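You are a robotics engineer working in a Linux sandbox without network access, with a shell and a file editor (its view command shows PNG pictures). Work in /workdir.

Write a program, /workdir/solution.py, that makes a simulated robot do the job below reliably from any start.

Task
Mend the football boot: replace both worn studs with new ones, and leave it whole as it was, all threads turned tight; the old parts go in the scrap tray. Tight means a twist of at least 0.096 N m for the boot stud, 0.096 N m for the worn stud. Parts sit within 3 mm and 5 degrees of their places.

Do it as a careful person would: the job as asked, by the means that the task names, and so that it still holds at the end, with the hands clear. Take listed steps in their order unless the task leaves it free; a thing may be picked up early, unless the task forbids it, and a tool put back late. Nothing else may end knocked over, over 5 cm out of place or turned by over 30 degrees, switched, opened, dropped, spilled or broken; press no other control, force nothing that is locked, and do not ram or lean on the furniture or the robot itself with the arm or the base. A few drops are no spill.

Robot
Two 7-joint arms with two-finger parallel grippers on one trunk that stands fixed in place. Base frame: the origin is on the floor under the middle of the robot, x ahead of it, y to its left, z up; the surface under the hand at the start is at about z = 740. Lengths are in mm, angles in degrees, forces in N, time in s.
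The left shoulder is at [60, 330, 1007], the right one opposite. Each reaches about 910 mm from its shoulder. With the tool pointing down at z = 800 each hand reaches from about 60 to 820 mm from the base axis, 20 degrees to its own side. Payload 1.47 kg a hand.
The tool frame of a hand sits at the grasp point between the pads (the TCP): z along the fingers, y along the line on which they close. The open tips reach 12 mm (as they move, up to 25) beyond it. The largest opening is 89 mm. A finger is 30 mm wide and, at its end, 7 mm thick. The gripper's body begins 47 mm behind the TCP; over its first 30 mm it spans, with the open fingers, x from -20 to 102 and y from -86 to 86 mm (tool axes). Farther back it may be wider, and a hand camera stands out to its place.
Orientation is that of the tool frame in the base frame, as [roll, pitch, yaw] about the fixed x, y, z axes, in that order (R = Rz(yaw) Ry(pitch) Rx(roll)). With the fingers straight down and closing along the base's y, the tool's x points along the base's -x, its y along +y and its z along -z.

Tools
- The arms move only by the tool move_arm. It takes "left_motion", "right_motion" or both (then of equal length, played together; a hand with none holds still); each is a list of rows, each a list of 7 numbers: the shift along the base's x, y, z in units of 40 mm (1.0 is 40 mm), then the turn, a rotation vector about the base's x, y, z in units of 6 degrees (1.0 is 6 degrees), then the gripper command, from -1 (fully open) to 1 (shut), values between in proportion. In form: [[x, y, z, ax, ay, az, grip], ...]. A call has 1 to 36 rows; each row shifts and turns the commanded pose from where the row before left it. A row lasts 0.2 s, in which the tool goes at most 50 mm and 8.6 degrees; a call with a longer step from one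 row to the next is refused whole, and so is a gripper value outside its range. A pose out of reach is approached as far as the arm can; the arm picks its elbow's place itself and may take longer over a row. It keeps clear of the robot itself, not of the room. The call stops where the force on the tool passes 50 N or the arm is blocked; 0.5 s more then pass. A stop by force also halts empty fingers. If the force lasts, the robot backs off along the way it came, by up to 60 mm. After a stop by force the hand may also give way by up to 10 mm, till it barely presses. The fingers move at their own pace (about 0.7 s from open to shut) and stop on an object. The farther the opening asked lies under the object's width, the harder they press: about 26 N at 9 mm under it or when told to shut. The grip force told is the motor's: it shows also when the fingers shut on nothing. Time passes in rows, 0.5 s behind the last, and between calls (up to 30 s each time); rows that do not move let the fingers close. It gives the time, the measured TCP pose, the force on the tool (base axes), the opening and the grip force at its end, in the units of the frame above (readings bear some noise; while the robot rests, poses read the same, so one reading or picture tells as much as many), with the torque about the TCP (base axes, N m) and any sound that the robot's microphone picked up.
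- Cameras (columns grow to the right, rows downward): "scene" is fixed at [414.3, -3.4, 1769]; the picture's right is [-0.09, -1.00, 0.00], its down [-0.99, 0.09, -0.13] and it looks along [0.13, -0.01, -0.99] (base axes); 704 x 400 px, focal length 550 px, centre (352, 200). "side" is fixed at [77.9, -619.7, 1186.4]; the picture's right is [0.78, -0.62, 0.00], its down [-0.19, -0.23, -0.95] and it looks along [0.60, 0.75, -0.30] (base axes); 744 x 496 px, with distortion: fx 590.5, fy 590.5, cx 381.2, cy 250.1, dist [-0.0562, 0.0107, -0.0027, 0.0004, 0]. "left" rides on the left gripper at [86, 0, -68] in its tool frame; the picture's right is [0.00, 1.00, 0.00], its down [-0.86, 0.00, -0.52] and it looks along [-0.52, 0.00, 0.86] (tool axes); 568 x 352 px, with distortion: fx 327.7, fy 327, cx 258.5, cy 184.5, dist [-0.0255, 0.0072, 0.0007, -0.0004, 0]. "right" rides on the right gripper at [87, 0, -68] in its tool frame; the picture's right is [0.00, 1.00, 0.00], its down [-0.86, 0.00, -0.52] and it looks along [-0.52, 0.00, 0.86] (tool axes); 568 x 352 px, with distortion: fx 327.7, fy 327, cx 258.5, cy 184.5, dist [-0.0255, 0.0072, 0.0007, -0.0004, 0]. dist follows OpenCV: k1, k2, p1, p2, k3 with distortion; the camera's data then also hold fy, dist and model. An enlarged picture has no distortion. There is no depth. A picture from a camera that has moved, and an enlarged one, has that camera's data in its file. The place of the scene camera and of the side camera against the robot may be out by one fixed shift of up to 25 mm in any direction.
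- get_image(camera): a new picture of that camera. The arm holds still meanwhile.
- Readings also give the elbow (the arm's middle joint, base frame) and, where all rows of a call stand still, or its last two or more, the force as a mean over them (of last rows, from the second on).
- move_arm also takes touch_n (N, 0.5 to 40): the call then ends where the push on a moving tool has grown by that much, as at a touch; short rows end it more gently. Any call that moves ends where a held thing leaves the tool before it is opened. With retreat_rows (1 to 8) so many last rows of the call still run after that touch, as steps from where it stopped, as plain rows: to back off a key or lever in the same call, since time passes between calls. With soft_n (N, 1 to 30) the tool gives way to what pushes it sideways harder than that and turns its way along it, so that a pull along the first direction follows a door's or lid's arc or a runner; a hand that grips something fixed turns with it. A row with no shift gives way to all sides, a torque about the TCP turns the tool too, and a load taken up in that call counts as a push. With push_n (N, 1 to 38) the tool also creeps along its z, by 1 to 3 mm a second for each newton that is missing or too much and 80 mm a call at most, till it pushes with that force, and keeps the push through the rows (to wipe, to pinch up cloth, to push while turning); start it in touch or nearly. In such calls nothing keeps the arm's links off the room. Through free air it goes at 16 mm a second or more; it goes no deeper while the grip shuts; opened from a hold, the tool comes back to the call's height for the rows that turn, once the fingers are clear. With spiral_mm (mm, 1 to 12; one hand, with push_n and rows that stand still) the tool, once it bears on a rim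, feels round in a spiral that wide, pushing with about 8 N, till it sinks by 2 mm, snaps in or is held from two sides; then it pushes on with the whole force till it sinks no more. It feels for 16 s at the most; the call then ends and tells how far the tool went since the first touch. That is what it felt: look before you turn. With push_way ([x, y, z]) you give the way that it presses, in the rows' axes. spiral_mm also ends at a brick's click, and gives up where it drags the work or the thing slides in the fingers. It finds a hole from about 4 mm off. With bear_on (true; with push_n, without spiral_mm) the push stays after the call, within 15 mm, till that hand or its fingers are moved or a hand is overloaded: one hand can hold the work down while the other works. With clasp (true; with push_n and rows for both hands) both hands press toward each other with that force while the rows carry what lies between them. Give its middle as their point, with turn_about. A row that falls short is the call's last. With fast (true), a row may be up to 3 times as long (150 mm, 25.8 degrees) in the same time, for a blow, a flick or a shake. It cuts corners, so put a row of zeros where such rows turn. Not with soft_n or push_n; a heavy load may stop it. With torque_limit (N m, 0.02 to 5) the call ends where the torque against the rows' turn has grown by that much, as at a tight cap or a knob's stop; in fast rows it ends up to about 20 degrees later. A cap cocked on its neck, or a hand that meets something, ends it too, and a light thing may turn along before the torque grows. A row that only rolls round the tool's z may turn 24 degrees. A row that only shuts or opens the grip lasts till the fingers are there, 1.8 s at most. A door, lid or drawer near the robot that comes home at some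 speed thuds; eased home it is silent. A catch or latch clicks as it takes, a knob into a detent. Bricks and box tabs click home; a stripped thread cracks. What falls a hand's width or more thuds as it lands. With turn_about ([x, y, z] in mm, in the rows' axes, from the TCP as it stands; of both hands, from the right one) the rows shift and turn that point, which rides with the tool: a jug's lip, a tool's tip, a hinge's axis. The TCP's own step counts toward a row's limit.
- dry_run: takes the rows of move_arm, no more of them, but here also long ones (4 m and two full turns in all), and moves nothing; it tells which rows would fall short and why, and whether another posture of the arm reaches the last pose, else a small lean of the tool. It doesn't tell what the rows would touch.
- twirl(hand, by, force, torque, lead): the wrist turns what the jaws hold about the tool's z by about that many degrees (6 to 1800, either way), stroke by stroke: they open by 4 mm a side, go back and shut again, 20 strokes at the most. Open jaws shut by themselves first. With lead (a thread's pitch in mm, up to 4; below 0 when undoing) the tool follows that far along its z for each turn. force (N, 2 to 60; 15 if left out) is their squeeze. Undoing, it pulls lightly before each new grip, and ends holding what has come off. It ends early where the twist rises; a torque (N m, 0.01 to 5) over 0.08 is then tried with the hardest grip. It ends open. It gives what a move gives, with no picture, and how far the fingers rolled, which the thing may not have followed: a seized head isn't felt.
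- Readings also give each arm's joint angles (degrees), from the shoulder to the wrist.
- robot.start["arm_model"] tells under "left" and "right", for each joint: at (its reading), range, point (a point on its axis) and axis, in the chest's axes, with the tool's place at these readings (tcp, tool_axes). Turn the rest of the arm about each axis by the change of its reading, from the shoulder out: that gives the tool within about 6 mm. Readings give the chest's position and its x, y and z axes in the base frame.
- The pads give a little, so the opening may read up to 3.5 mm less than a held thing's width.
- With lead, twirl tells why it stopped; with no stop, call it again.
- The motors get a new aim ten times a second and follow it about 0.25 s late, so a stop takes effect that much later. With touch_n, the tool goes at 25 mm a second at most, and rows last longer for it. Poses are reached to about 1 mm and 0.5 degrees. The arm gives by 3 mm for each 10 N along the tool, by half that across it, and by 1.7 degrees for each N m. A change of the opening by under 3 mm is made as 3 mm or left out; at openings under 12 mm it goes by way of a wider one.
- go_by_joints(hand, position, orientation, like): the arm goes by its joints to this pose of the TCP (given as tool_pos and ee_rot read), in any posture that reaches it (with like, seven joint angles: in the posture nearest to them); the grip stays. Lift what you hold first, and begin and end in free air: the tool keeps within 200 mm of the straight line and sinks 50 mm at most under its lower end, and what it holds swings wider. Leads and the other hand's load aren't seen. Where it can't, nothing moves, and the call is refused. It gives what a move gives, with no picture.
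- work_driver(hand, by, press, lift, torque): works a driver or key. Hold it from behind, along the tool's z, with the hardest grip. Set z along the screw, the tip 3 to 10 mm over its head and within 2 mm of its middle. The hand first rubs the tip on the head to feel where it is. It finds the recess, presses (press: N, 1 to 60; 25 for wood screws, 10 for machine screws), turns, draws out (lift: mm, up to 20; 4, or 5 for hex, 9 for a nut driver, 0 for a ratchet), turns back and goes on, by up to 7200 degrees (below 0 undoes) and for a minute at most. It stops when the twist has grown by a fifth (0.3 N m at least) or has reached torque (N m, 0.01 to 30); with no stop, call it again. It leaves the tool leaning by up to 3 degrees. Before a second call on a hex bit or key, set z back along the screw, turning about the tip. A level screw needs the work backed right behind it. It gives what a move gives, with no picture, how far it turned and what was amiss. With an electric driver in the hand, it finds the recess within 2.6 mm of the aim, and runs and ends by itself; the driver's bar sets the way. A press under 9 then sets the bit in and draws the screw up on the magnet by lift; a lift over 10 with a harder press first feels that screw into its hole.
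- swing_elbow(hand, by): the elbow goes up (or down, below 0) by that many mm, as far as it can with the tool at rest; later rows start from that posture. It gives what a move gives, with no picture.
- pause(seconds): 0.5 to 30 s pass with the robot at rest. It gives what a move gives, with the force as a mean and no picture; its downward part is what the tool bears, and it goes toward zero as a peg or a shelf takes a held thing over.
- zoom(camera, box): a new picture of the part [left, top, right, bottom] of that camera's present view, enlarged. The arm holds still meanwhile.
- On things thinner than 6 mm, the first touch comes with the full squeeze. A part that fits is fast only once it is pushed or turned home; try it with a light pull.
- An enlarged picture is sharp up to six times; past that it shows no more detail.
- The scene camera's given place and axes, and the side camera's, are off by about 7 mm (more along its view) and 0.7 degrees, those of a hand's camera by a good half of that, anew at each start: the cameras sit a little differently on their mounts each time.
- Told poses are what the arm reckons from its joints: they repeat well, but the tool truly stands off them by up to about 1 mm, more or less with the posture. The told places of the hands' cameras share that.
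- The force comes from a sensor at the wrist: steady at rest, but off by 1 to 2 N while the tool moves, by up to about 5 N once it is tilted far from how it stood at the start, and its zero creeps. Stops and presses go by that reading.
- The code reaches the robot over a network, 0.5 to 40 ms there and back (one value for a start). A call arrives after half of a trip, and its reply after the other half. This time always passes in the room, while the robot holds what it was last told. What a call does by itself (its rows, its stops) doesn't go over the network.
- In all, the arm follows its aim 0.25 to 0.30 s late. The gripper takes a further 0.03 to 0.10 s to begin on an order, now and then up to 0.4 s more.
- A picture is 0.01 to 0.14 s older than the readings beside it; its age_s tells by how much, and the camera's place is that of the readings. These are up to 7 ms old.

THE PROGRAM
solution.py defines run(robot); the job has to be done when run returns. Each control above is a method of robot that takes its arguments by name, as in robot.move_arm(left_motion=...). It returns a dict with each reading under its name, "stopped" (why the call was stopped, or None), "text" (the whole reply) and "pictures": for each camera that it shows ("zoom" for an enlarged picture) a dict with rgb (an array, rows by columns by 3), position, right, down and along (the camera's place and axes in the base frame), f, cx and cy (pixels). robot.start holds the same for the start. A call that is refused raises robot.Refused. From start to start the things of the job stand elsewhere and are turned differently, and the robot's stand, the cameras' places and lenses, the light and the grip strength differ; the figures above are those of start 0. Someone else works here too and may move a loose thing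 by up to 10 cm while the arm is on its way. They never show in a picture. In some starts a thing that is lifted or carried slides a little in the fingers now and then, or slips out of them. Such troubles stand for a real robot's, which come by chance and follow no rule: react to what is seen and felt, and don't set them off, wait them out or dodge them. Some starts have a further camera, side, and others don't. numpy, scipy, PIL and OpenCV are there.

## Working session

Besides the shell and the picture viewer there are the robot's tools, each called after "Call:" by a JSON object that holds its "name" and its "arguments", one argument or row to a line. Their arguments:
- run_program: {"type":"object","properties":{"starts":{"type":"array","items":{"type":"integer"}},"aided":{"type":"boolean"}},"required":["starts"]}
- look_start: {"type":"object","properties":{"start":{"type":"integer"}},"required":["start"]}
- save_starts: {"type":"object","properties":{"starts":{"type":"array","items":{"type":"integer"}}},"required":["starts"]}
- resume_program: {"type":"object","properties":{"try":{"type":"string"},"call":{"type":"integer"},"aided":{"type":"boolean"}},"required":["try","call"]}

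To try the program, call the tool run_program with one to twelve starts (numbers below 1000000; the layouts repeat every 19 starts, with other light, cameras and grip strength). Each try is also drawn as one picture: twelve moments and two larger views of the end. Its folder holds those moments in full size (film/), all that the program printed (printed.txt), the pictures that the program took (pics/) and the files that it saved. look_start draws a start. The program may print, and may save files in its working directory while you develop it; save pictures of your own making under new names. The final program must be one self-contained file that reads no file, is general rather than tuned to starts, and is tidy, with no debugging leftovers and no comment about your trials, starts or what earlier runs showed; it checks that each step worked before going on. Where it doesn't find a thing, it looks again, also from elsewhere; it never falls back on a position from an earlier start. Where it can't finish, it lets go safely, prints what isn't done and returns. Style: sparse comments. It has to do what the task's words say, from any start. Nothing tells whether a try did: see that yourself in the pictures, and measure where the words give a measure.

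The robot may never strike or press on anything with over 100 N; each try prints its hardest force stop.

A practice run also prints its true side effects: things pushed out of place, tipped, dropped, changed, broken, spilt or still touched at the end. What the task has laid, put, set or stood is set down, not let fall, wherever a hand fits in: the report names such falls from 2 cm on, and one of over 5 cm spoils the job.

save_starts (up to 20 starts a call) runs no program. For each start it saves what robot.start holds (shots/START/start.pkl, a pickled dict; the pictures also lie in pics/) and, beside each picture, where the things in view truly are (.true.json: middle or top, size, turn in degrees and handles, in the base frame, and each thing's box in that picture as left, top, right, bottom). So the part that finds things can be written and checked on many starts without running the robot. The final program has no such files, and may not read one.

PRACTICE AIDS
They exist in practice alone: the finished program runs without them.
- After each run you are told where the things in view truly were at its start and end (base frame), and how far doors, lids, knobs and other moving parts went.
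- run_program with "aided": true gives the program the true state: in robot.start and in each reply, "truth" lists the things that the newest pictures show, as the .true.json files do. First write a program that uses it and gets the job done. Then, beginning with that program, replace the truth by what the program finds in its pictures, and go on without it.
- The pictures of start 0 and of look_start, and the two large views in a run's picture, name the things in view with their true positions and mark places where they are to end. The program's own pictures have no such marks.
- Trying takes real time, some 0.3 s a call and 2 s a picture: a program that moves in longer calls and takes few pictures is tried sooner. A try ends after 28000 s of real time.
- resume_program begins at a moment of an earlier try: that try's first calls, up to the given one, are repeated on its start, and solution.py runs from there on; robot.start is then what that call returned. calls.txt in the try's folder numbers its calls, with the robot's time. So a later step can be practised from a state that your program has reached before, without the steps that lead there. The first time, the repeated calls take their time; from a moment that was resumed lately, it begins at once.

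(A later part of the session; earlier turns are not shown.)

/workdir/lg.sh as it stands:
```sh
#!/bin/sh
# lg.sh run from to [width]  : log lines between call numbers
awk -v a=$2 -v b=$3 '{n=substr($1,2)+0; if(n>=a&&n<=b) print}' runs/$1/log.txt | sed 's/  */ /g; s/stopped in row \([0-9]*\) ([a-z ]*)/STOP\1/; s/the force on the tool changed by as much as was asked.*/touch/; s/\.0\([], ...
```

```bash
cd /workdir && grep -B9 -m1 'SETBACK in fetch_new neither' runs/015_start4/log.txt | sed 's/  */ /g; s/, /,/g; s/{.*//' | cut -c1-170; grep '= survey' runs/015_start4/log.txt | tail -1;  n=$(grep '> insert' runs/015_start11/log.txt | tail -2 | head -1| sed 's/^.\([0-9]*\).*/\1/'); ./lg.sh 015_start11 $((n+4)) $((n+16)) 190 | grep -v 'in fetch\|in next'; n=$(grep '> move_over' runs/015_start11/log.txt | tail -1| sed 's/^.\([0-9]*\).*/\1/'); ./lg.sh 015_start11 $((n)) $((n+22)) 170 | grep -v 'in move\|in next'
```

```text
[380 t1230] > find_loose 1
[381 t1232] go_by r [450.0,-170.2,1100.3] e [0.0,-0.2,0.3] g 29.9 F [0.1,-0.3,0.4] q [22,-11,0,107,0,84,-158] [0,0,0,0,0,0,0] 
[383 t1232] search o080_new (449.8 59.0 745.3|tilt 3.6 hd -33 x -2) m 0.44 near [454.0,66.0,749.0]
[384 t1232] search o081_new (721.0 268.8 748.1|tilt 87.5 hd 175 x -172) m 0.17 near [724.0,282.0,749.0]
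[384 t1232] search o082_new (596.0 113.0 894.4|tilt 92.0 hd 180 x -69) m 0.21 near [599.2,126.0,895.0]
[385 t1232] search o083_new (578.5 -102.6 894.6|tilt 90.7 hd -76 x 57) m 0.36 near [565.3,-115.3,895.0]
[386 t1232] search o084_new (577.4 -26.3 891.4|tilt 0.5 hd -122 x 0) m 0.74 near [588.7,-18.8,895.0]
[386 t1232] plan left None 0.1s
[386 t1232] plan right None 0.1s
[386 t1232] ! SETBACK in fetch_new neither hand can grasp a new stud
[504 t1453] = survey boot 606 -0 0 tray 671 209 -2 block 599 -256 12 card 741 -113 0
[674 t1467] move_ l [532.7,44.7,942.5] e [-0,0.8,0.4] g 19.6 F [-0.5,0.5,-0.1] q [31,14,18,140,-128,76,157] 
[675 t1467] grip o198_grip (-13.0 -0.1 17.7|tilt 89.7 hd 1 x 117) -> (-12.6 -0.1 17.4|tilt 89.4 hd 1 x 148) m 0.79
[676 t1467] search o199_socket (636.2 48.0 892.8|tilt 0.0 hd 168 x -0) m 0.78 near [635.5,45,892.4]
[677 t1470] move_ l [618.5,48.4,922.2] e [-0.2,0.5,0.1] g 19.6 F [-1.1,0.8,-0.1] q [27,25,13,127,-139,72,158] 
[678 t1472] move_ l [619.1,48.3,909.8] e [0.4,0.4,3.7] g 19.6 F [-0.4,0.7,0.5] q [27,27,13,127,-139,73,159] {'touch_n': 3} STOP10: touch
[679 t1480] move_ l [618.6,47.9,909.7] e [-0.5,-0.4,-0.1] g 19.6 F [-0.3,1.1,0.7] q [27,27,13,127,-139,74,158] {'push_n': 4,'spiral_mm': 4} STOP2: it sank and bears again,or is held from two
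[680 t1481] move_ l [618.6,48.1,909.5] e [0,0.2,-0.2] g 32.9 F [-0.7,1.5,-0.3] q [27,27,13,127,-139,74,158] 
[681 t1482] move_ l [618.7,48.2,939.3] e [0.1,0.1,-0.2] g 32.9 F [-0.7,1,-0.1] q [26,22,14,127,-138,71,156] 
[682 t1483] move_ l [618.3,48.6,995] e [-0.4,0.4,-1] g 32.9 F [-0.7,0.6,0] q [25,15,14,127,-135,64,152] 
[683 t1487] move_ l [542.4,48.2,995.5] e [-1.3,0.4,-0.5] g 32.9 F [0,0.3,0] q [14,17,19,91,-6,73,34] 
[684 t1492] go_by l [449.8,170.1,1100.8] e [-0.2,0.1,0.8] g 32.9 F [-0.2,0.2,0.2] q [22,-11,0,106,0,84,-158] [0,0,0,0,0,0,0] 
[686 t1493] go_by r [450.1,-169.7,1100.3] e [0.1,0.3,0.3] g 33.1 F [1.2,-0.6,0] q [22,-11,1,107,0,84,-158] [-1,0,1,0,0,0,0] 
[693 t1498] search o203_new (636.4 48.8 897.7|tilt 0.6 hd -80 x -2) m 0.86 near [635.5,46,900.4]
[693 t1498] search o204_socket (636.8 49.3 893.2|tilt 0.0 hd -139 x 0) m 0.44 near [635.5,46,892.4]
[693 t1498] > next_step
[693 t1498] > move_over 0 3
[693 t1498] plan left (635.8 48.4 922.6|tilt 171.0 hd -152 x -152) gap 29 cost 3.5 fits True grip (-4.6 0.0 24.4|tilt 170.8 hd -3 x -150) 54.3s
[693 t1498] plan right (636.4 48.7 922.2|tilt 180.0 hd 0 x 148) gap 29 cost 0.7 fits True grip (0.0 0.0 24.5|tilt 179.4 hd -132 x 150) 1.7s
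[694 t1531] go_by l [469.6,290,1089.9] e [-0.4,0,-0.1] g 32.9 F [-0.2,0.2,0] q [6,-13,0,110,0,82,-154] [0,0,0,0,0,0,0] 
[694 t1531] plan right (636.4 48.7 922.2|tilt 180.0 hd 0 x 148) gap 29 cost 0.7 fits True grip (0.0 0.0 24.5|tilt 179.4 hd -132 x 150) 1.6s
[695 t1533] move_ r [470,-290.1,1090] e [0,-0.1,0] g 29.2 F [0.7,-1.1,-0.2] q [6,-13,0,110,0,82,-154] 
[696 t1536] go_by r [636.1,48.5,957.2] e [0,0,0] g 28.8 F [0.9,-1,-0.1] q [33,52,0,42,0,86,-114] [0,0,0,-1,0,1,0] 
[697 t1536] search o205_new (635.9 47.7 897.7|tilt 0.8 hd 133 x -4) m 0.86 near [635.5,46,900.4]
[697 t1536] search o206_socket (640.6 47.0 892.1|tilt 0.0 hd -165 x 0) m 0.32 near [635.5,46,892.4]
[697 t1536] plan right (635.9 47.7 922.2|tilt 180.0 hd 0 x 146) gap 29 cost 0.5 fits True grip (-0.1 -0.0 24.5|tilt 179.2 hd 13 x 150) 1.5s
[698 t1540] move_ r [636,48.9,957.1] e [-0.1,0.4,-0.1] g 28.8 F [0.9,-1.1,-0.2] q [34,52,0,41,0,86,-114] 
[699 t1540] move_ r [635.9,47.7,944.1] e [-0,-0,-0.1] g 28.8 F [1.3,-0.9,0.2] q [33,52,0,43,0,85,-113] 
[700 t1542] move_ r [635.6,47.9,922.4] e [-0.3,0.2,0.2] g 29.2 F [1.1,-1.2,0.3] q [33,51,0,48,0,80,-113] {'touch_n': 6} 
[701 t1543] move_ r [635.7,48,922.1] e [-0.2,0.3,-0.1] g 17.2 F [1.8,-0.5,0] q [33,51,0,48,0,80,-113] 
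[702 t1544] move_ r [635.7,48.5,931.5] e [0,0.5,-0.6] g 17.2 F [0.9,-1.4,-0.2] q [33,52,0,46,0,82,-113] {'touch_n': 14} 
[703 t1546] move_ r [635.6,48.6,955.7] e [-0.1,0.2,-0.8] g 16.8 F [0.9,-1.2,-0.2] q [33,54,0,39,0,88,-113] 
[704 t1546] grip o207_grip (-0.4 -0.0 24.4|tilt 179.1 hd 24 x 150) -> (-0.4 -0.4 25.6|tilt 177.3 hd 132 x 152) m 0.67
[704 t1546] > insert right 3
[705 t1547] move_ r [635.5,48.5,955.2] e [-0.1,-0.1,-0.5] g 16.8 F [1,-1.3,0.3] q [33,54,0,39,0,87,-113] 
[706 t1548] go_by r [682.8,-80.1,954.4] e [-0.2,0.2,-0.3] g 16.8 F [0.8,-1.1,0] q [21,41,1,61,0,75,-130] [0,0,1,0,0,0,0] 
[707 t1548] grip o208_grip (-0.4 -0.4 25.6|tilt 177.3 hd 132 x 152) -> (-0.4 -0.2 24.5|tilt 177.0 hd 33 x 151) m 0.64
[708 t1548] search o209_socket (688.5 -76.5 892.7|tilt 0.0 hd 64 x -0) m 0.82 near [688,-79,892.4]
[709 t1550] move_ r [688.8,-77.3,933.7] e [-0.1,-0.1,-0.2] g 16.8 F [1,-1.5,-0.6] q [20,48,2,53,2,80,-130] 
[710 t1552] move_ r [689.3,-77.9,922.3] e [0.4,-0.7,4.4] g 17.2 F [1.6,-1.5,0] q [20,48,2,55,1,78,-130] {'touch_n': 3} STOP9: touch
[711 t1570] move_ r [689.1,-77.4,921.5] e [-0.2,0.5,-0.8] g 17.2 F [4.6,-2.3,3] q [20,47,3,55,0,78,-129] {'push_n': 4,'spiral_mm': 4} the right tool went since the first 
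[712 t1571] move_ r [687.5,-77.4,922.6] e [-1.6,0,-10.9] g 16.8 F [6.8,-1,-8.7] q [20,47,2,55,0,78,-128] 
[712 t1571] ! SETBACK in insert the right hand did not arrive: it fell short
[713 t1572] move_ r [689,-77.3,921.6] e [1.5,0.1,-1] g 28.8 F [1,-1.5,0] q [20,47,2,55,0,78,-128] 
[714 t1574] go_by r [470,-290.1,1090.2] e [0,-0.1,0.2] g 28.8 F [1.2,-1.4,0.2] q [6,-13,-1,110,0,82,-154] [1,0,-1,0,0,0,0] 
[714 t1574] real 2394 cpu 401
```

```bash
cd /workdir && ls && wc -l src/*.py && cat build.sh
```

```text
build.sh
e1.py
e2.py
e3.py
e4.py
e5.py
e6.py
e7.py
e8.py
final.py
ld.py
lg.sh
mont.py
pics
pr.sh
runs
shots
solution.py
src
start0
sub.py
summ.py
t1.py
t2.py
t3.py
t4.py
t5.py
t6.py
t7.py
tb.py
tc.py
tc2.py
tk.py
tv.py
v
x1.py
xlib.py
   74 src/dev.py
  113 src/p1.py
  217 src/p2.py
   30 src/p2b.py
   97 src/p3.py
  129 src/p4.py
  219 src/p5.py
  136 src/p6.py
  418 src/p7.py
 1433 total
#!/bin/sh
cd /workdir; cat src/p1.py src/p2.py src/p2b.py src/p3.py src/p4.py src/p5.py src/p6.py src/p7.py > final.py
if [ "$1" = final ]; then cp final.py solution.py; else cat final.py src/dev.py $1 > solution.py; fi
python -m pyflakes final.py 2>/dev/null; python -c "import ast;ast.parse(open('solution.py').read())"; wc -l final.py
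```

```bash
cd /workdir && cat src/p1.py src/p2.py src/p2b.py
```

```text
"""Replace the two worn studs of a football boot. Lengths are in mm, angles in degrees."""
import itertools
from contextlib import suppress
from dataclasses import dataclass, field
from functools import cached_property

import cv2
import numpy as np
from scipy.spatial.transform import Rotation

UP = np.array([0.0, 0.0, 1.0])
TOOL_DOWN = np.diag([-1.0, 1.0, -1.0])

TABLE_Z = 740.0
SOLE_Z = TABLE_Z + 146
SEAT_Z = TABLE_Z + 152.4
PLATE_Z = TABLE_Z + 11
BLOCK_Z = TABLE_Z + 18
TRAY_FLOOR_Z = TABLE_Z + 4
TRAY_RIM_Z = TABLE_Z + 25

SOLE_OUTLINE = np.array([(1, -133), (18, -131), (32, -118), (42, -95), (47, -58), (42, -18), (31, 21), (32, 84),
                         (28, 112), (14, 132), (-10, 132), (-23, 120), (-30, 98), (-36, 32), (-44, -23), (-44, -51),
                         (-37, -89), (-26, -116), (-14, -130)])
SOCKETS = np.array([(-21.5, 97), (21.5, 97), (-31, -28), (31, -28), (-24, -84), (32, -84)])
TRAY_HALF = np.array([60, 50])
BLOCK_HALF = np.array([60, 30])
CARD_HALF_WIDTH = 212
CARD_LEAN = 30

SHANK = 4.8
HEX_HEIGHT = 8.0
PITCH = 0.8
FULL_GAP = 88.9
FINGER_TIP = 25.0
FINGER_HALF = 15.0


class Setback(Exception):
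    """A step did not go as planned; the scene has to be looked at anew."""


# ---------------------------------------------------------------- geometry

def turn(rotvec):
    return Rotation.from_rotvec(np.radians(rotvec)).as_matrix()


def spin(angle):
    return turn(np.multiply.outer(angle, UP))


def rotvec_of(matrix):
    return np.degrees(Rotation.from_matrix(matrix).as_rotvec())


def unit(v):
    return v / np.maximum(np.linalg.norm(v, axis=-1, keepdims=True), 1e-9)


def distance(a, b):
    return float(np.linalg.norm(np.subtract(a, b)))


def heading(v):
    return np.degrees(np.arctan2(v[1], v[0]))


def angle_between(a, b):
    return np.degrees(np.arccos(np.clip(unit(a) @ unit(b), -1, 1)))


def swing(a, b):
    """The shortest rotation vector that takes direction a to direction b."""
    return unit(np.cross(a, b)) * angle_between(a, b)


def at_height(p, z):
    return np.array([p[0], p[1], z], float)


@dataclass(eq=False)
class Pose:
    p: np.ndarray
    R: np.ndarray

    def __matmul__(self, other):
        if isinstance(other, Pose):
            return Pose(self.p + self.R @ other.p, self.R @ other.R)
        return np.asarray(other, float) @ self.R.T + self.p

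    @property
    def inverse(self):
        return Pose(-self.R.T @ self.p, self.R.T)

    @property
    def axis(self):
        return self.R[:, 2]

    @property
    def is_level(self):
        return self.axis[2] > -0.5

    def moved(self, shift):
        return Pose(self.p + shift, self.R)

    def turned(self, rotvec, about):
        return Pose(about + turn(rotvec) @ (self.p - about), turn(rotvec) @ self.R)

    def angle_to(self, other):
        return np.linalg.norm(rotvec_of(other.R @ self.R.T))


# ---------------------------------------------------------------- pictures and edge fitting

class View:
    """An undistorted picture and the camera's pose (x right, y down, z along)."""

    def __init__(self, picture, camera, wood=0.0):
        self.rgb = np.asarray(picture["rgb"])
        self.camera = camera
        self.wood = wood
        self.f = picture["f"]
        self.centre = np.array([picture["cx"], picture["cy"]]) - 0.5
        self.clear = np.ones(self.rgb.shape[:2], np.uint8)
        self._edges = {}

    def hide(self, points):
        """Mark the part of the picture that a convex thing covers."""
        cv2.fillConvexPoly(self.clear, cv2.convexHull(self.project(points).astype(np.int32)), 0)

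    def project(self, points):
        local = self.camera.inverse @ points
        return self.centre + self.f * local[..., :2] / np.maximum(local[..., 2:], 1.0)

    def on_plane(self, pixels, z):
        flat = (np.asarray(pixels, float) - self.centre) / self.f
        rays = np.concatenate([flat, np.ones_like(flat[..., :1])], -1) @ self.camera.R.T
        return self.camera.p + rays * (z - self.camera.p[2]) / np.minimum(rays[..., 2:], -0.05)

    def scale_at(self, point):
        return self.f / max((self.camera.inverse @ point)[2], 1.0)

    @cached_property
    def tint(self):
        """Redness, blueness and lightness, as logarithms of ratios to the table's wood."""
        logs = log_colour(self.rgb) - self.wood
        return logs[..., 0] - logs[..., 1], logs[..., 2] - logs[..., 1], logs.mean(2)

    def edges(self, blur):
        if blur not in self._edges:
            self._edges[blur] = cv2.GaussianBlur(self.edges(0), (0, 0), blur) if blur else edge_field(self.rgb)
        return self._edges[blur]


def log_colour(rgb):
    return np.log(cv2.GaussianBlur(rgb.astype(np.float32), (0, 0), 0.8) + 8)


def edge_field(rgb, floor=0.008):
    """Per pixel the doubled angle of the colour gradient as a vector, of length 1 on any clear edge."""
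    smooth = np.log(cv2.GaussianBlur(rgb.astype(np.float32), (0, 0), 1.2) + 30)
    gx, gy = (cv2.Sobel(smooth, cv2.CV_32F, *d, scale=1 / 8) for d in ((1, 0), (0, 1)))
    xx, yy, xy = (gx * gx).mean(2), (gy * gy).mean(2), (gx * gy).mean(2)
    return np.dstack([xx - yy, 2 * xy]) / (xx + yy + floor ** 2)[..., None]


def sample(image, pixels):
    flat = np.asarray(pixels, np.float32)
    return cv2.remap(np.asarray(image, np.float32), flat.reshape(-1, flat.shape[-2], 2), None, cv2.INTER_LINEAR)


def edge_weights(runs):
    """What edge_field shows on image edges with these directions, times their lengths."""
    dx, dy = runs[..., 0], runs[..., 1]
    length = np.hypot(dx, dy) + 1e-9
    return np.stack([dy * dy - dx * dx, -2 * dx * dy], -1) / length[..., None], length


def edge_match(view, points, runs, blur):
    """Mean agreement (up to 1) of the picture with each set of short model edges."""
    pixels = view.project(points)
    weights, length = edge_weights(view.project(points + runs) - pixels)
    return (sample(view.edges(blur), pixels) * weights).sum((-1, -2)) / length.sum(-1)


def ring(sides, radius):
    return spin(np.arange(sides) * 360 / sides)[:, :2, 0] * radius


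def rectangle(half):
    return np.array([(1, 1), (-1, 1), (-1, -1), (1, -1)]) * half


class Shape:
    """The edges of a stack of convex solids, each (outline, lower z, upper z, taper, has a crisp top)."""

    def __init__(self, *solids):
        self.solids, rows = [], []
        for outline, z0, z1, taper, crisp in solids:
            sides = len(outline)
            low, high = np.c_[outline, np.full(sides, z0)], np.c_[outline * taper, np.full(sides, z1)]
            faces = unit(np.cross(np.roll(low, -1, 0) - low, high - low))
            self.solids.append((np.vstack([faces, UP, -UP]), np.r_[(faces * low).sum(1), z1, -z0]))
            for k in range(sides):
                for a, b, other, sharp in ((low[k], high[k], faces[k - 1], sides <= 6),
                                           (low[k], low[(k + 1) % sides], -UP, True),
                                           (high[k], high[(k + 1) % sides], UP, crisp)):
                    count = min(int(np.ceil(np.linalg.norm(b - a) / 1.5)), 30)
                    rows += [(a + (b - a) * (i + 0.5) / count, (b - a) / count, faces[k], other, sharp)
                             for i in range(count)]
        self.points, self.runs, self.face_a, self.face_b, self.sharp = map(np.array, zip(*rows))

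    def visible(self, eye):
        """Points and runs of the edges that show from eye, in the shape's own frame."""
        rays = unit(eye - self.points)
        a, b = (rays * self.face_a).sum(1) > 0, (rays * self.face_b).sum(1) > 0
        shows = np.where(self.sharp, a | b, a ^ b)
        for normals, offsets in self.solids:
            closing = rays @ normals.T
            reach = (offsets - 0.15 - self.points @ normals.T) / np.where(closing == 0, 1e-9, closing)
            enters = np.where(closing < 0, reach, 0).max(1)
            shows &= enters >= np.where(closing >= 0, reach, np.inf).min(1)
        return self.points[shows], self.runs[shows]


def stud_shape(height, taper):
    """The origin is on the face that bears on the boot; z points to the tip, x to a corner of the hexagon."""
    return Shape((ring(12, 2.4), -SHANK, 0, 1, False), (ring(6, 9.8), 0, HEX_HEIGHT, 1, True),
                 (ring(18, 8.2), HEX_HEIGHT, height, taper, False))


NEW_STUD = stud_shape(17.3, 0.68)
WORN_STUD = stud_shape(12.0, 0.865)
SOCKET = Shape((ring(30, 10.4), SOLE_Z - SEAT_Z, 0, 1, True), (ring(20, 4.4), 0, 0.1, 1, True),
               (ring(20, 3.55), 0, 0.1, 1, True))
BLOCK = Shape((rectangle(BLOCK_HALF), TABLE_Z, BLOCK_Z, 1, True),
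              *((rectangle([2.8, 2.8]) + [x, 0], BLOCK_Z, BLOCK_Z + 0.1, 1, True) for x in (-30, 30)))


def climb(score, spread, rounds=18, count=160):
    """Cross-entropy search around zero; score(samples, mean, progress) rates a batch."""
    random = np.random.default_rng(0)
    mean, factor = np.zeros(len(spread)), np.diag(spread).astype(float)
    for i in range(rounds):
        samples = mean + random.standard_normal((count, len(factor))) @ factor
        best = samples[np.argsort(-score(samples, mean, i / rounds))[:count // 8]]
        factor = np.vstack([0.6 * factor, 0.8 * (best - mean) / np.sqrt(len(best))])
        factor = np.linalg.qr(factor, mode="r")
        mean = best.mean(0)
    return mean


def refine(views, shape, guess, shift=(1.2, 1.2, 0.6), twist=(2, 2, 5), grain=0.15):
    """Fit a shape near guess, given the spreads of its pose in the views' axes. Returns the pose and the match."""
    spread = np.r_[shift, twist]
    middle = shape.points.mean(0)
    pivot = guess @ middle

    def poses(samples):
        R = turn(samples[:, 3:]) @ guess.R
        return pivot + samples[:, :3] - R @ middle, R

    def match(samples, mean, blur):
        p, R = poses(np.vstack([samples, mean]))
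        back = R[:-1].transpose(0, 2, 1)
        total = 0
        for view in views:
            points, runs = shape.visible(Pose(p[-1], R[-1]).inverse @ view.camera.p)
            pixels = max(1, round(blur * view.scale_at(pivot)))
            total = total + edge_match(view, points @ back + p[:-1, None], runs @ back, pixels)
        return total / len(views)

    def score(samples, mean, progress):
        blur = grain * (4 if progress < 0.25 else 2 if progress < 0.5 else 1)
        return match(samples, mean, blur) - 0.002 * ((samples / spread) ** 2).sum(1)

    best = climb(score, spread)
    p, R = poses(best[None])
    return Pose(p[0], R[0]), float(match(best[None], best, grain)[0])


def stamp_match(field, pixels, weights):
    """For every pixel, the agreement of an edge field with edges at these offsets from it."""
    size = int(np.abs(pixels).max()) + 2
    kernel = np.zeros((2 * size + 1, 2 * size + 1, 2), np.float32)
    cols, rows = (np.round(pixels).astype(int) + size).T
    np.add.at(kernel, (rows, cols), weights)
    return sum(cv2.filter2D(field[..., c], -1, kernel[..., c], borderType=cv2.BORDER_CONSTANT) for c in (0, 1))


def search(view, shape, near, stances, radius, twist=(2, 2, 5)):
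    """Search along the line of sight to near for a shape in the given stances, each an orientation and a height."""
    scale = view.scale_at(near)
    shrink = min(1.0, 2.5 / scale)
    edges = cv2.resize(view.edges(max(1, round(0.5 * scale))), None, fx=shrink, fy=shrink,
                       interpolation=cv2.INTER_AREA)
    rows, cols = np.indices(edges.shape[:2])
    target, middle, found = view.project(near), shape.points.mean(0), []
    outside = np.hypot(cols / shrink - target[0], rows / shrink - target[1]) > radius * scale
    for R, z in stances:
        offset = R @ middle
        guess = Pose(view.on_plane(target, z + offset[2]) - offset, R)
        points, runs = shape.visible(guess.inverse @ view.camera.p)
        pixels = view.project(guess @ points)
        weights, length = edge_weights(view.project(guess @ (points + runs)) - pixels)
        match = stamp_match(edges, (pixels - target) * shrink, weights / length.sum()) - outside
        pixel = (np.array(np.unravel_index(match.argmax(), match.shape))[::-1] + 0.5) / shrink - 0.5
        found.append((match.max(), Pose(view.on_plane(pixel, z + offset[2]) - offset, R)))
    picks = []
    for _, pose in sorted(found, key=lambda entry: -entry[0]):
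        if len(picks) < 5 and all(angle_between(pose.axis, other.axis) > 12 or abs(pose.p[2] - other.p[2]) > 1
                                  for other in picks):
            picks.append(pose)
    return max((refine([view], shape, pose, twist=twist) for pose in picks), key=lambda fit: fit[1])


def upright_stances(*heights):
    return [(spin(roll), z) for z in heights for roll in range(0, 60, 10)]


def resting_stances(shape, floor):
    """The ways in which a loose stud rests on a level surface: on either end, on a flat, or tipped on its cone."""
    stances = upright_stances(floor + SHANK, *([floor] if floor == BLOCK_Z else []))
    stances += [(spin(roll) @ turn([180, 0, 0]), floor + shape.points[:, 2].max() + 0.6) for roll in range(0, 60, 10)]
    for tilt, rise in ((90, 8.5), (106, 10.4)):
        stances += [(spin(yaw) @ turn([0, tilt, 0]), floor + rise) for yaw in range(0, 360, 10)]
    return stances


# The outline of an open finger as its camera sees it, in the tool's frame.
FINGER_OUTLINE = np.array([(14.8, 51.5, 0), (14.8, 51.5, 11.3), (14.8, 44.3, 11.3), (-15, 44.3, 11.3), (-15, 44.45, -10)])


def fit_mount(view):
    """The true pose of a hand camera on its tool, from a view (posed in tool axes) of the open fingers."""
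    grey = view.rgb.astype(np.float32).mean(2)
    dark, light = np.percentile(grey, [5, 50])
    backdrop = np.clip((grey - dark) / (light - dark) * 2.5 - 0.6, 0, 1).astype(np.float32)
    outlines = FINGER_OUTLINE, (FINGER_OUTLINE * [1, -1, 1])[::-1]
    runs = np.vstack([np.diff(line, axis=0) for line in outlines])
    starts = np.vstack([line[:-1] for line in outlines])
    points = np.vstack([starts + runs * t for t in np.linspace(0.3, 0.7, 7)])
    runs = unit(np.tile(runs, (7, 1)))
    normals = unit(view.project(points + runs) - view.project(points))[:, ::-1] * [-1, 1]
    spread = np.array([2.5, 2.5, 2.5, 0.25, 0.25, 0.25])
    soft = {blur: cv2.GaussianBlur(backdrop, (0, 0), blur) for blur in (12, 5, 2)}

    def contrast(samples, blur):
        pixels = view.project(points @ turn(samples[:, 3:]).transpose(0, 2, 1) + samples[:, None, :3])
        return (sample(soft[blur], pixels + normals * blur) - sample(soft[blur], pixels - normals * blur)).mean(1)

    def score(samples, _, progress):
        blur = 12 if progress < 0.2 else 5 if progress < 0.4 else 2
        return contrast(samples, blur) - 0.002 * ((samples / spread) ** 2).sum(1)

    best = climb(score, spread, rounds=30, count=300)
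    return Pose(best[:3], turn(best[3:])).inverse @ view.camera, float(contrast(best[None], 2)[0])
```

```bash
cd /workdir && cat src/p3.py src/p4.py
```

```text
# ---------------------------------------------------------------- finding things by colour

def green(red, blue, light):
    return np.clip((-red - 0.55) / 0.15, -1, 1)


def scarlet(red, blue, light):
    return np.clip((red - 0.45) / 0.1, -1, 1)


def orange(red, blue, light):
    return np.clip(red / 0.08, -1, 1) * (np.abs(red) < 0.25) * (blue < 0.1)


def paper(red, blue, light):
    return 1.0 * ((blue > 0.12) & (light > -0.25)) - ((np.abs(red) < 0.15) & (np.abs(blue) < 0.08))


def silver(red, blue, light):
    return (blue > 0.1) & (light > -0.65) & (red > -0.45) & (red < 0.1)


def brown(red, blue, light):
    return (red > 0.05) & (red < 0.4) & (blue < -0.08) & (light < -0.5)


def find_outline(views, colour, outline, z, yaws, least):
    """The pose of a level patch of this colour and outline at height z, or None."""
    centre, yaw = np.array([600.0, 0.0]), 0
    extent = np.linalg.norm(outline, axis=1).max() + 16
    marks = [colour(*view.tint) * view.clear for view in views]
    for step, half, turns in ((4, (360, 620), yaws), (1, (extent + 10,) * 2, np.arange(-4, 4.1))):
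        xs, ys = (c + np.arange(-h, h + 1, step) for c, h in zip(centre, half))
        grid = np.stack(np.broadcast_arrays(xs[None], ys[:, None], z), -1)
        pixels = [view.project(grid) for view in views]
        seen = sum(sample(view.clear, at) for view, at in zip(views, pixels))
        evidence = sum(sample(mark, at) for mark, at in zip(marks, pixels)) / np.maximum(seen, 1)
        size, found = int(extent / step), []
        for angle in yaw + np.asarray(turns):
            corners = np.round((outline @ spin(angle)[:2, :2].T / step + size) * 16).astype(np.int32)
            inside, border = np.zeros((2, 2 * size + 1, 2 * size + 1), np.uint8)
            cv2.fillPoly(inside, [corners], 1, shift=4)
            cv2.polylines(border, [corners], True, 1, 24 // step, shift=4)
            ring, inside = border > inside, inside if step > 1 else inside & border
            match = cv2.filter2D(evidence, -1, inside / inside.sum() - ring / ring.sum(),
                                 borderType=cv2.BORDER_CONSTANT)
            found.append((match.max(), angle, grid.reshape(-1, 3)[match.argmax(), :2]))
        score, yaw, centre = max(found, key=lambda entry: entry[0])
        if step > 1 and score < least:
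            return None
    return Pose(at_height(centre, 0), spin(yaw))


def find_tray(views):
    return find_outline(views, scarlet, rectangle(TRAY_HALF + [6, 3]), TABLE_Z + 17, range(0, 180, 6), 1.0)


def find_card(views, boot):
    """The pose of the lower edge of the card that leans behind the boot, or None."""
    def border(margin):
        half = CARD_HALF_WIDTH + margin
        points = [(0, y, -margin) for y in np.linspace(-half, half, 30)]
        points += [(0, y, z) for y in (-half, half) for z in np.linspace(10, 110, 15)]
        return points @ turn([0, CARD_LEAN, 0]).T

    def score(samples, margin):
        origins = at_height(boot.p, TABLE_Z) + samples[:, None] * [1, 1, 0]
        inner, outer = (border(m) @ spin(samples[:, 2]).transpose(0, 2, 1) + origins for m in (-margin, margin))
        return sum((sample(mark, view.project(inner)) - sample(mark, view.project(outer))).mean(1)
                   for view, mark in zip(views, marks)) / len(views)

    marks = [cv2.GaussianBlur(np.float32(paper(*view.tint) * view.clear), (0, 0), 2) for view in views]
    grid = np.array(list(itertools.product(range(60, 280, 10), range(-200, 201, 10), range(-24, 25, 4))), float)
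    rough = grid[score(grid, 14).argmax()]
    best = rough + climb(lambda samples, *_: score(rough + samples, 6), (8, 8, 3))
    if score(best[None], 8)[0] < 0.2:
        return None
    return Pose(at_height(boot.p, TABLE_Z) + best * [1, 1, 0], spin(best[2]))


def find_specks(view, colour, z):
    """Pixels at which a stud-sized speck of this colour shows, the likeliest first."""
    xs, ys = np.arange(200, 1000, 2.0), np.arange(-650, 650, 2.0)
    pixels = view.project(np.stack(np.broadcast_arrays(xs[None], ys[:, None], z), -1))
    marks = sample(colour(*view.tint) * view.clear, pixels)
    speck = cv2.GaussianBlur(marks, (0, 0), 2) - 2 * cv2.GaussianBlur(marks, (0, 0), 7)
    peaks = (speck > 0.06) & (speck == cv2.dilate(speck, np.ones((11, 11))))
    return pixels[peaks][np.argsort(-speck[peaks])]


def share_of(view, colour, point, radius=6):
    """The share of a disc around a point that has this colour."""
    steps = np.linspace(-1, 1, 9)
    disc = np.array([(x, y) for x in steps for y in steps if np.hypot(x, y) <= 1])
    return float(sample(colour(*view.tint) > 0, view.project(point) + disc * radius * view.scale_at(point)).mean())


# ---------------------------------------------------------------- what stands where

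@dataclass(eq=False)
class Stud:
    shape: Shape
    pose: Pose

    @property
    def middle(self):
        return self.pose @ (UP * HEX_HEIGHT / 2)


@dataclass
class Box:
    frame: Pose
    half: tuple
    low: float
    high: float
    rounding: float = 0.0

    def gaps(self, points):
        """Signed distances sideways and upright."""
        local = (points - self.frame.p) @ self.frame.R
        flat = np.abs(local[..., :2]) - self.half + self.rounding
        side = np.linalg.norm(np.maximum(flat, 0), axis=-1) + np.minimum(flat.max(-1), 0) - self.rounding
        return side, np.maximum(self.low - local[..., 2], local[..., 2] - self.high)

    def distance(self, points):
        side, rise = self.gaps(points)
        return np.hypot(np.maximum(side, 0), np.maximum(rise, 0)) + np.minimum(np.maximum(side, rise), 0)


def part(frame, x, y, *size):
    return Box(frame @ Pose(np.array([x, y, 0.0]), np.eye(3)), *size)


@dataclass
class Scene:
    boot: Pose = None
    tray: Pose = None
    block: Pose = None
    card: Pose = None
    fitted: dict = field(default_factory=dict)
    loose: list = field(default_factory=list)

    def socket(self, k):
        return self.boot @ [*SOCKETS[k], SEAT_Z]

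    def floors(self):
        """The things with a level top that a stud can rest on."""
        boxes = [Box(Pose(np.zeros(3), np.eye(3)), (2000, 2000), 0, TABLE_Z)]
        if self.boot:
            boxes += [part(self.boot, 0, 6.5, (60, 129), TABLE_Z, PLATE_Z, 18),
                      part(self.boot, 1, -56, (50, 85), SOLE_Z - 40, SOLE_Z, 44),
                      part(self.boot, -1, 10, (42, 70), SOLE_Z - 92, SOLE_Z, 25),
                      part(self.boot, 0, 80, (38, 57), PLATE_Z, SOLE_Z, 30)]
        if self.block:
            boxes.append(Box(self.block, BLOCK_HALF, TABLE_Z, BLOCK_Z))
        if self.tray:
            boxes.append(Box(self.tray, TRAY_HALF, TABLE_Z, TRAY_FLOOR_Z))
        return boxes

    def fixtures(self):
        boxes = self.floors()
        if self.boot:
            boxes += [part(self.boot, x, y, (10.5, 10.5), SOLE_Z, SEAT_Z, 10.5) for x, y in SOCKETS]
        if self.tray:
            long, wide = TRAY_HALF
            for side in (-1, 1):
                boxes += [part(self.tray, side * (long - 3), 0, (5, wide), TABLE_Z, TRAY_RIM_Z),
                          part(self.tray, 0, side * (wide - 3), (long, 5), TABLE_Z, TRAY_RIM_Z)]
        if self.card:
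            leaning = self.card @ Pose(np.zeros(3), turn([0, CARD_LEAN, 0]))
            boxes.append(part(leaning, 96, 0, (100, CARD_HALF_WIDTH + 10), 0, 320))
        return boxes

    def obstacles(self, without=None):
        boxes = self.fixtures()
        for stud in [*self.fitted.values(), *self.loose]:
            if stud and (without is None or distance(stud.middle, without) > 15):
                boxes.append(Box(stud.pose, (10, 10), -SHANK, 18.5, 10))
        return boxes

    def floor_under(self, point):
        return max(box.high for box in self.fixtures()
                   if box.frame.axis[2] > 0.99 and box.high < max(point[2], TABLE_Z + 1) and box.gaps(point)[0] < 0)

    def in_tray(self, point):
        return bool((np.abs(self.tray.inverse @ point)[:2] < TRAY_HALF - 4).all())

    def resting_places(self, view, pixel):
        """Where a stud that shows at this pixel may be: (point, floor) for each surface in plain sight there."""
        places, fixtures = {}, self.fixtures()
        for floor in self.floors():
            point = view.on_plane(pixel, floor.high + 9)
            sight = point + unit(view.camera.p - point) * np.arange(10, 260, 3)[:, None]
            if (floor.gaps(point)[0] < -3 and clearance(point, fixtures) > 3 and clearance(sight, fixtures) > -2
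                    and clearance(point, self.obstacles()) > 4):
                places[floor.high] = point
        return [(point, z) for z, point in places.items()]


def clearance(points, boxes):
    return min(box.distance(points).min() for box in boxes)


def surface_points(x, y, z, step):
    """Points on the faces of a box, given by its ranges."""
    axes = [np.linspace(a, b, int(np.ceil(abs(b - a) / step)) + 1) for a, b in (x, y, z)]
    grid = np.stack(np.meshgrid(*axes, indexing="ij"), -1)
    shell = np.ones(grid.shape[:3], bool)
    shell[1:-1, 1:-1, 1:-1] = False
    return grid[shell]


HAND_BODY = np.vstack([surface_points(*box, 16) for box in (
    ((-13, 13), (-63, 63), (-75, -36)), ((-26, 26), (-50, 50), (-80, -45)), ((-38, 38), (-50, 50), (-150, -80)),
    ((-55, -32), (-17, 17), (-120, -80)), ((35, 90), (-10, 10), (-135, -90)), ((74, 110), (-20, 20), (-104, -64)),
    ((-45, 45), (-45, 45), (-290, -150)))])
FINGER = np.vstack([surface_points((-FINGER_HALF, FINGER_HALF), (0, 7), (15, FINGER_TIP), 4),
                    surface_points((-FINGER_HALF, FINGER_HALF), (0, 13), (-13, 12), 7),
                    surface_points((-13, 13), (4, 26), (-36, -15), 9)])


def hand_points(*gaps):
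    fingers = np.vstack([FINGER + [0, gap / 2, 0] for gap in gaps])
    return np.vstack([HAND_BODY, fingers, fingers * [1, -1, 1]])
```

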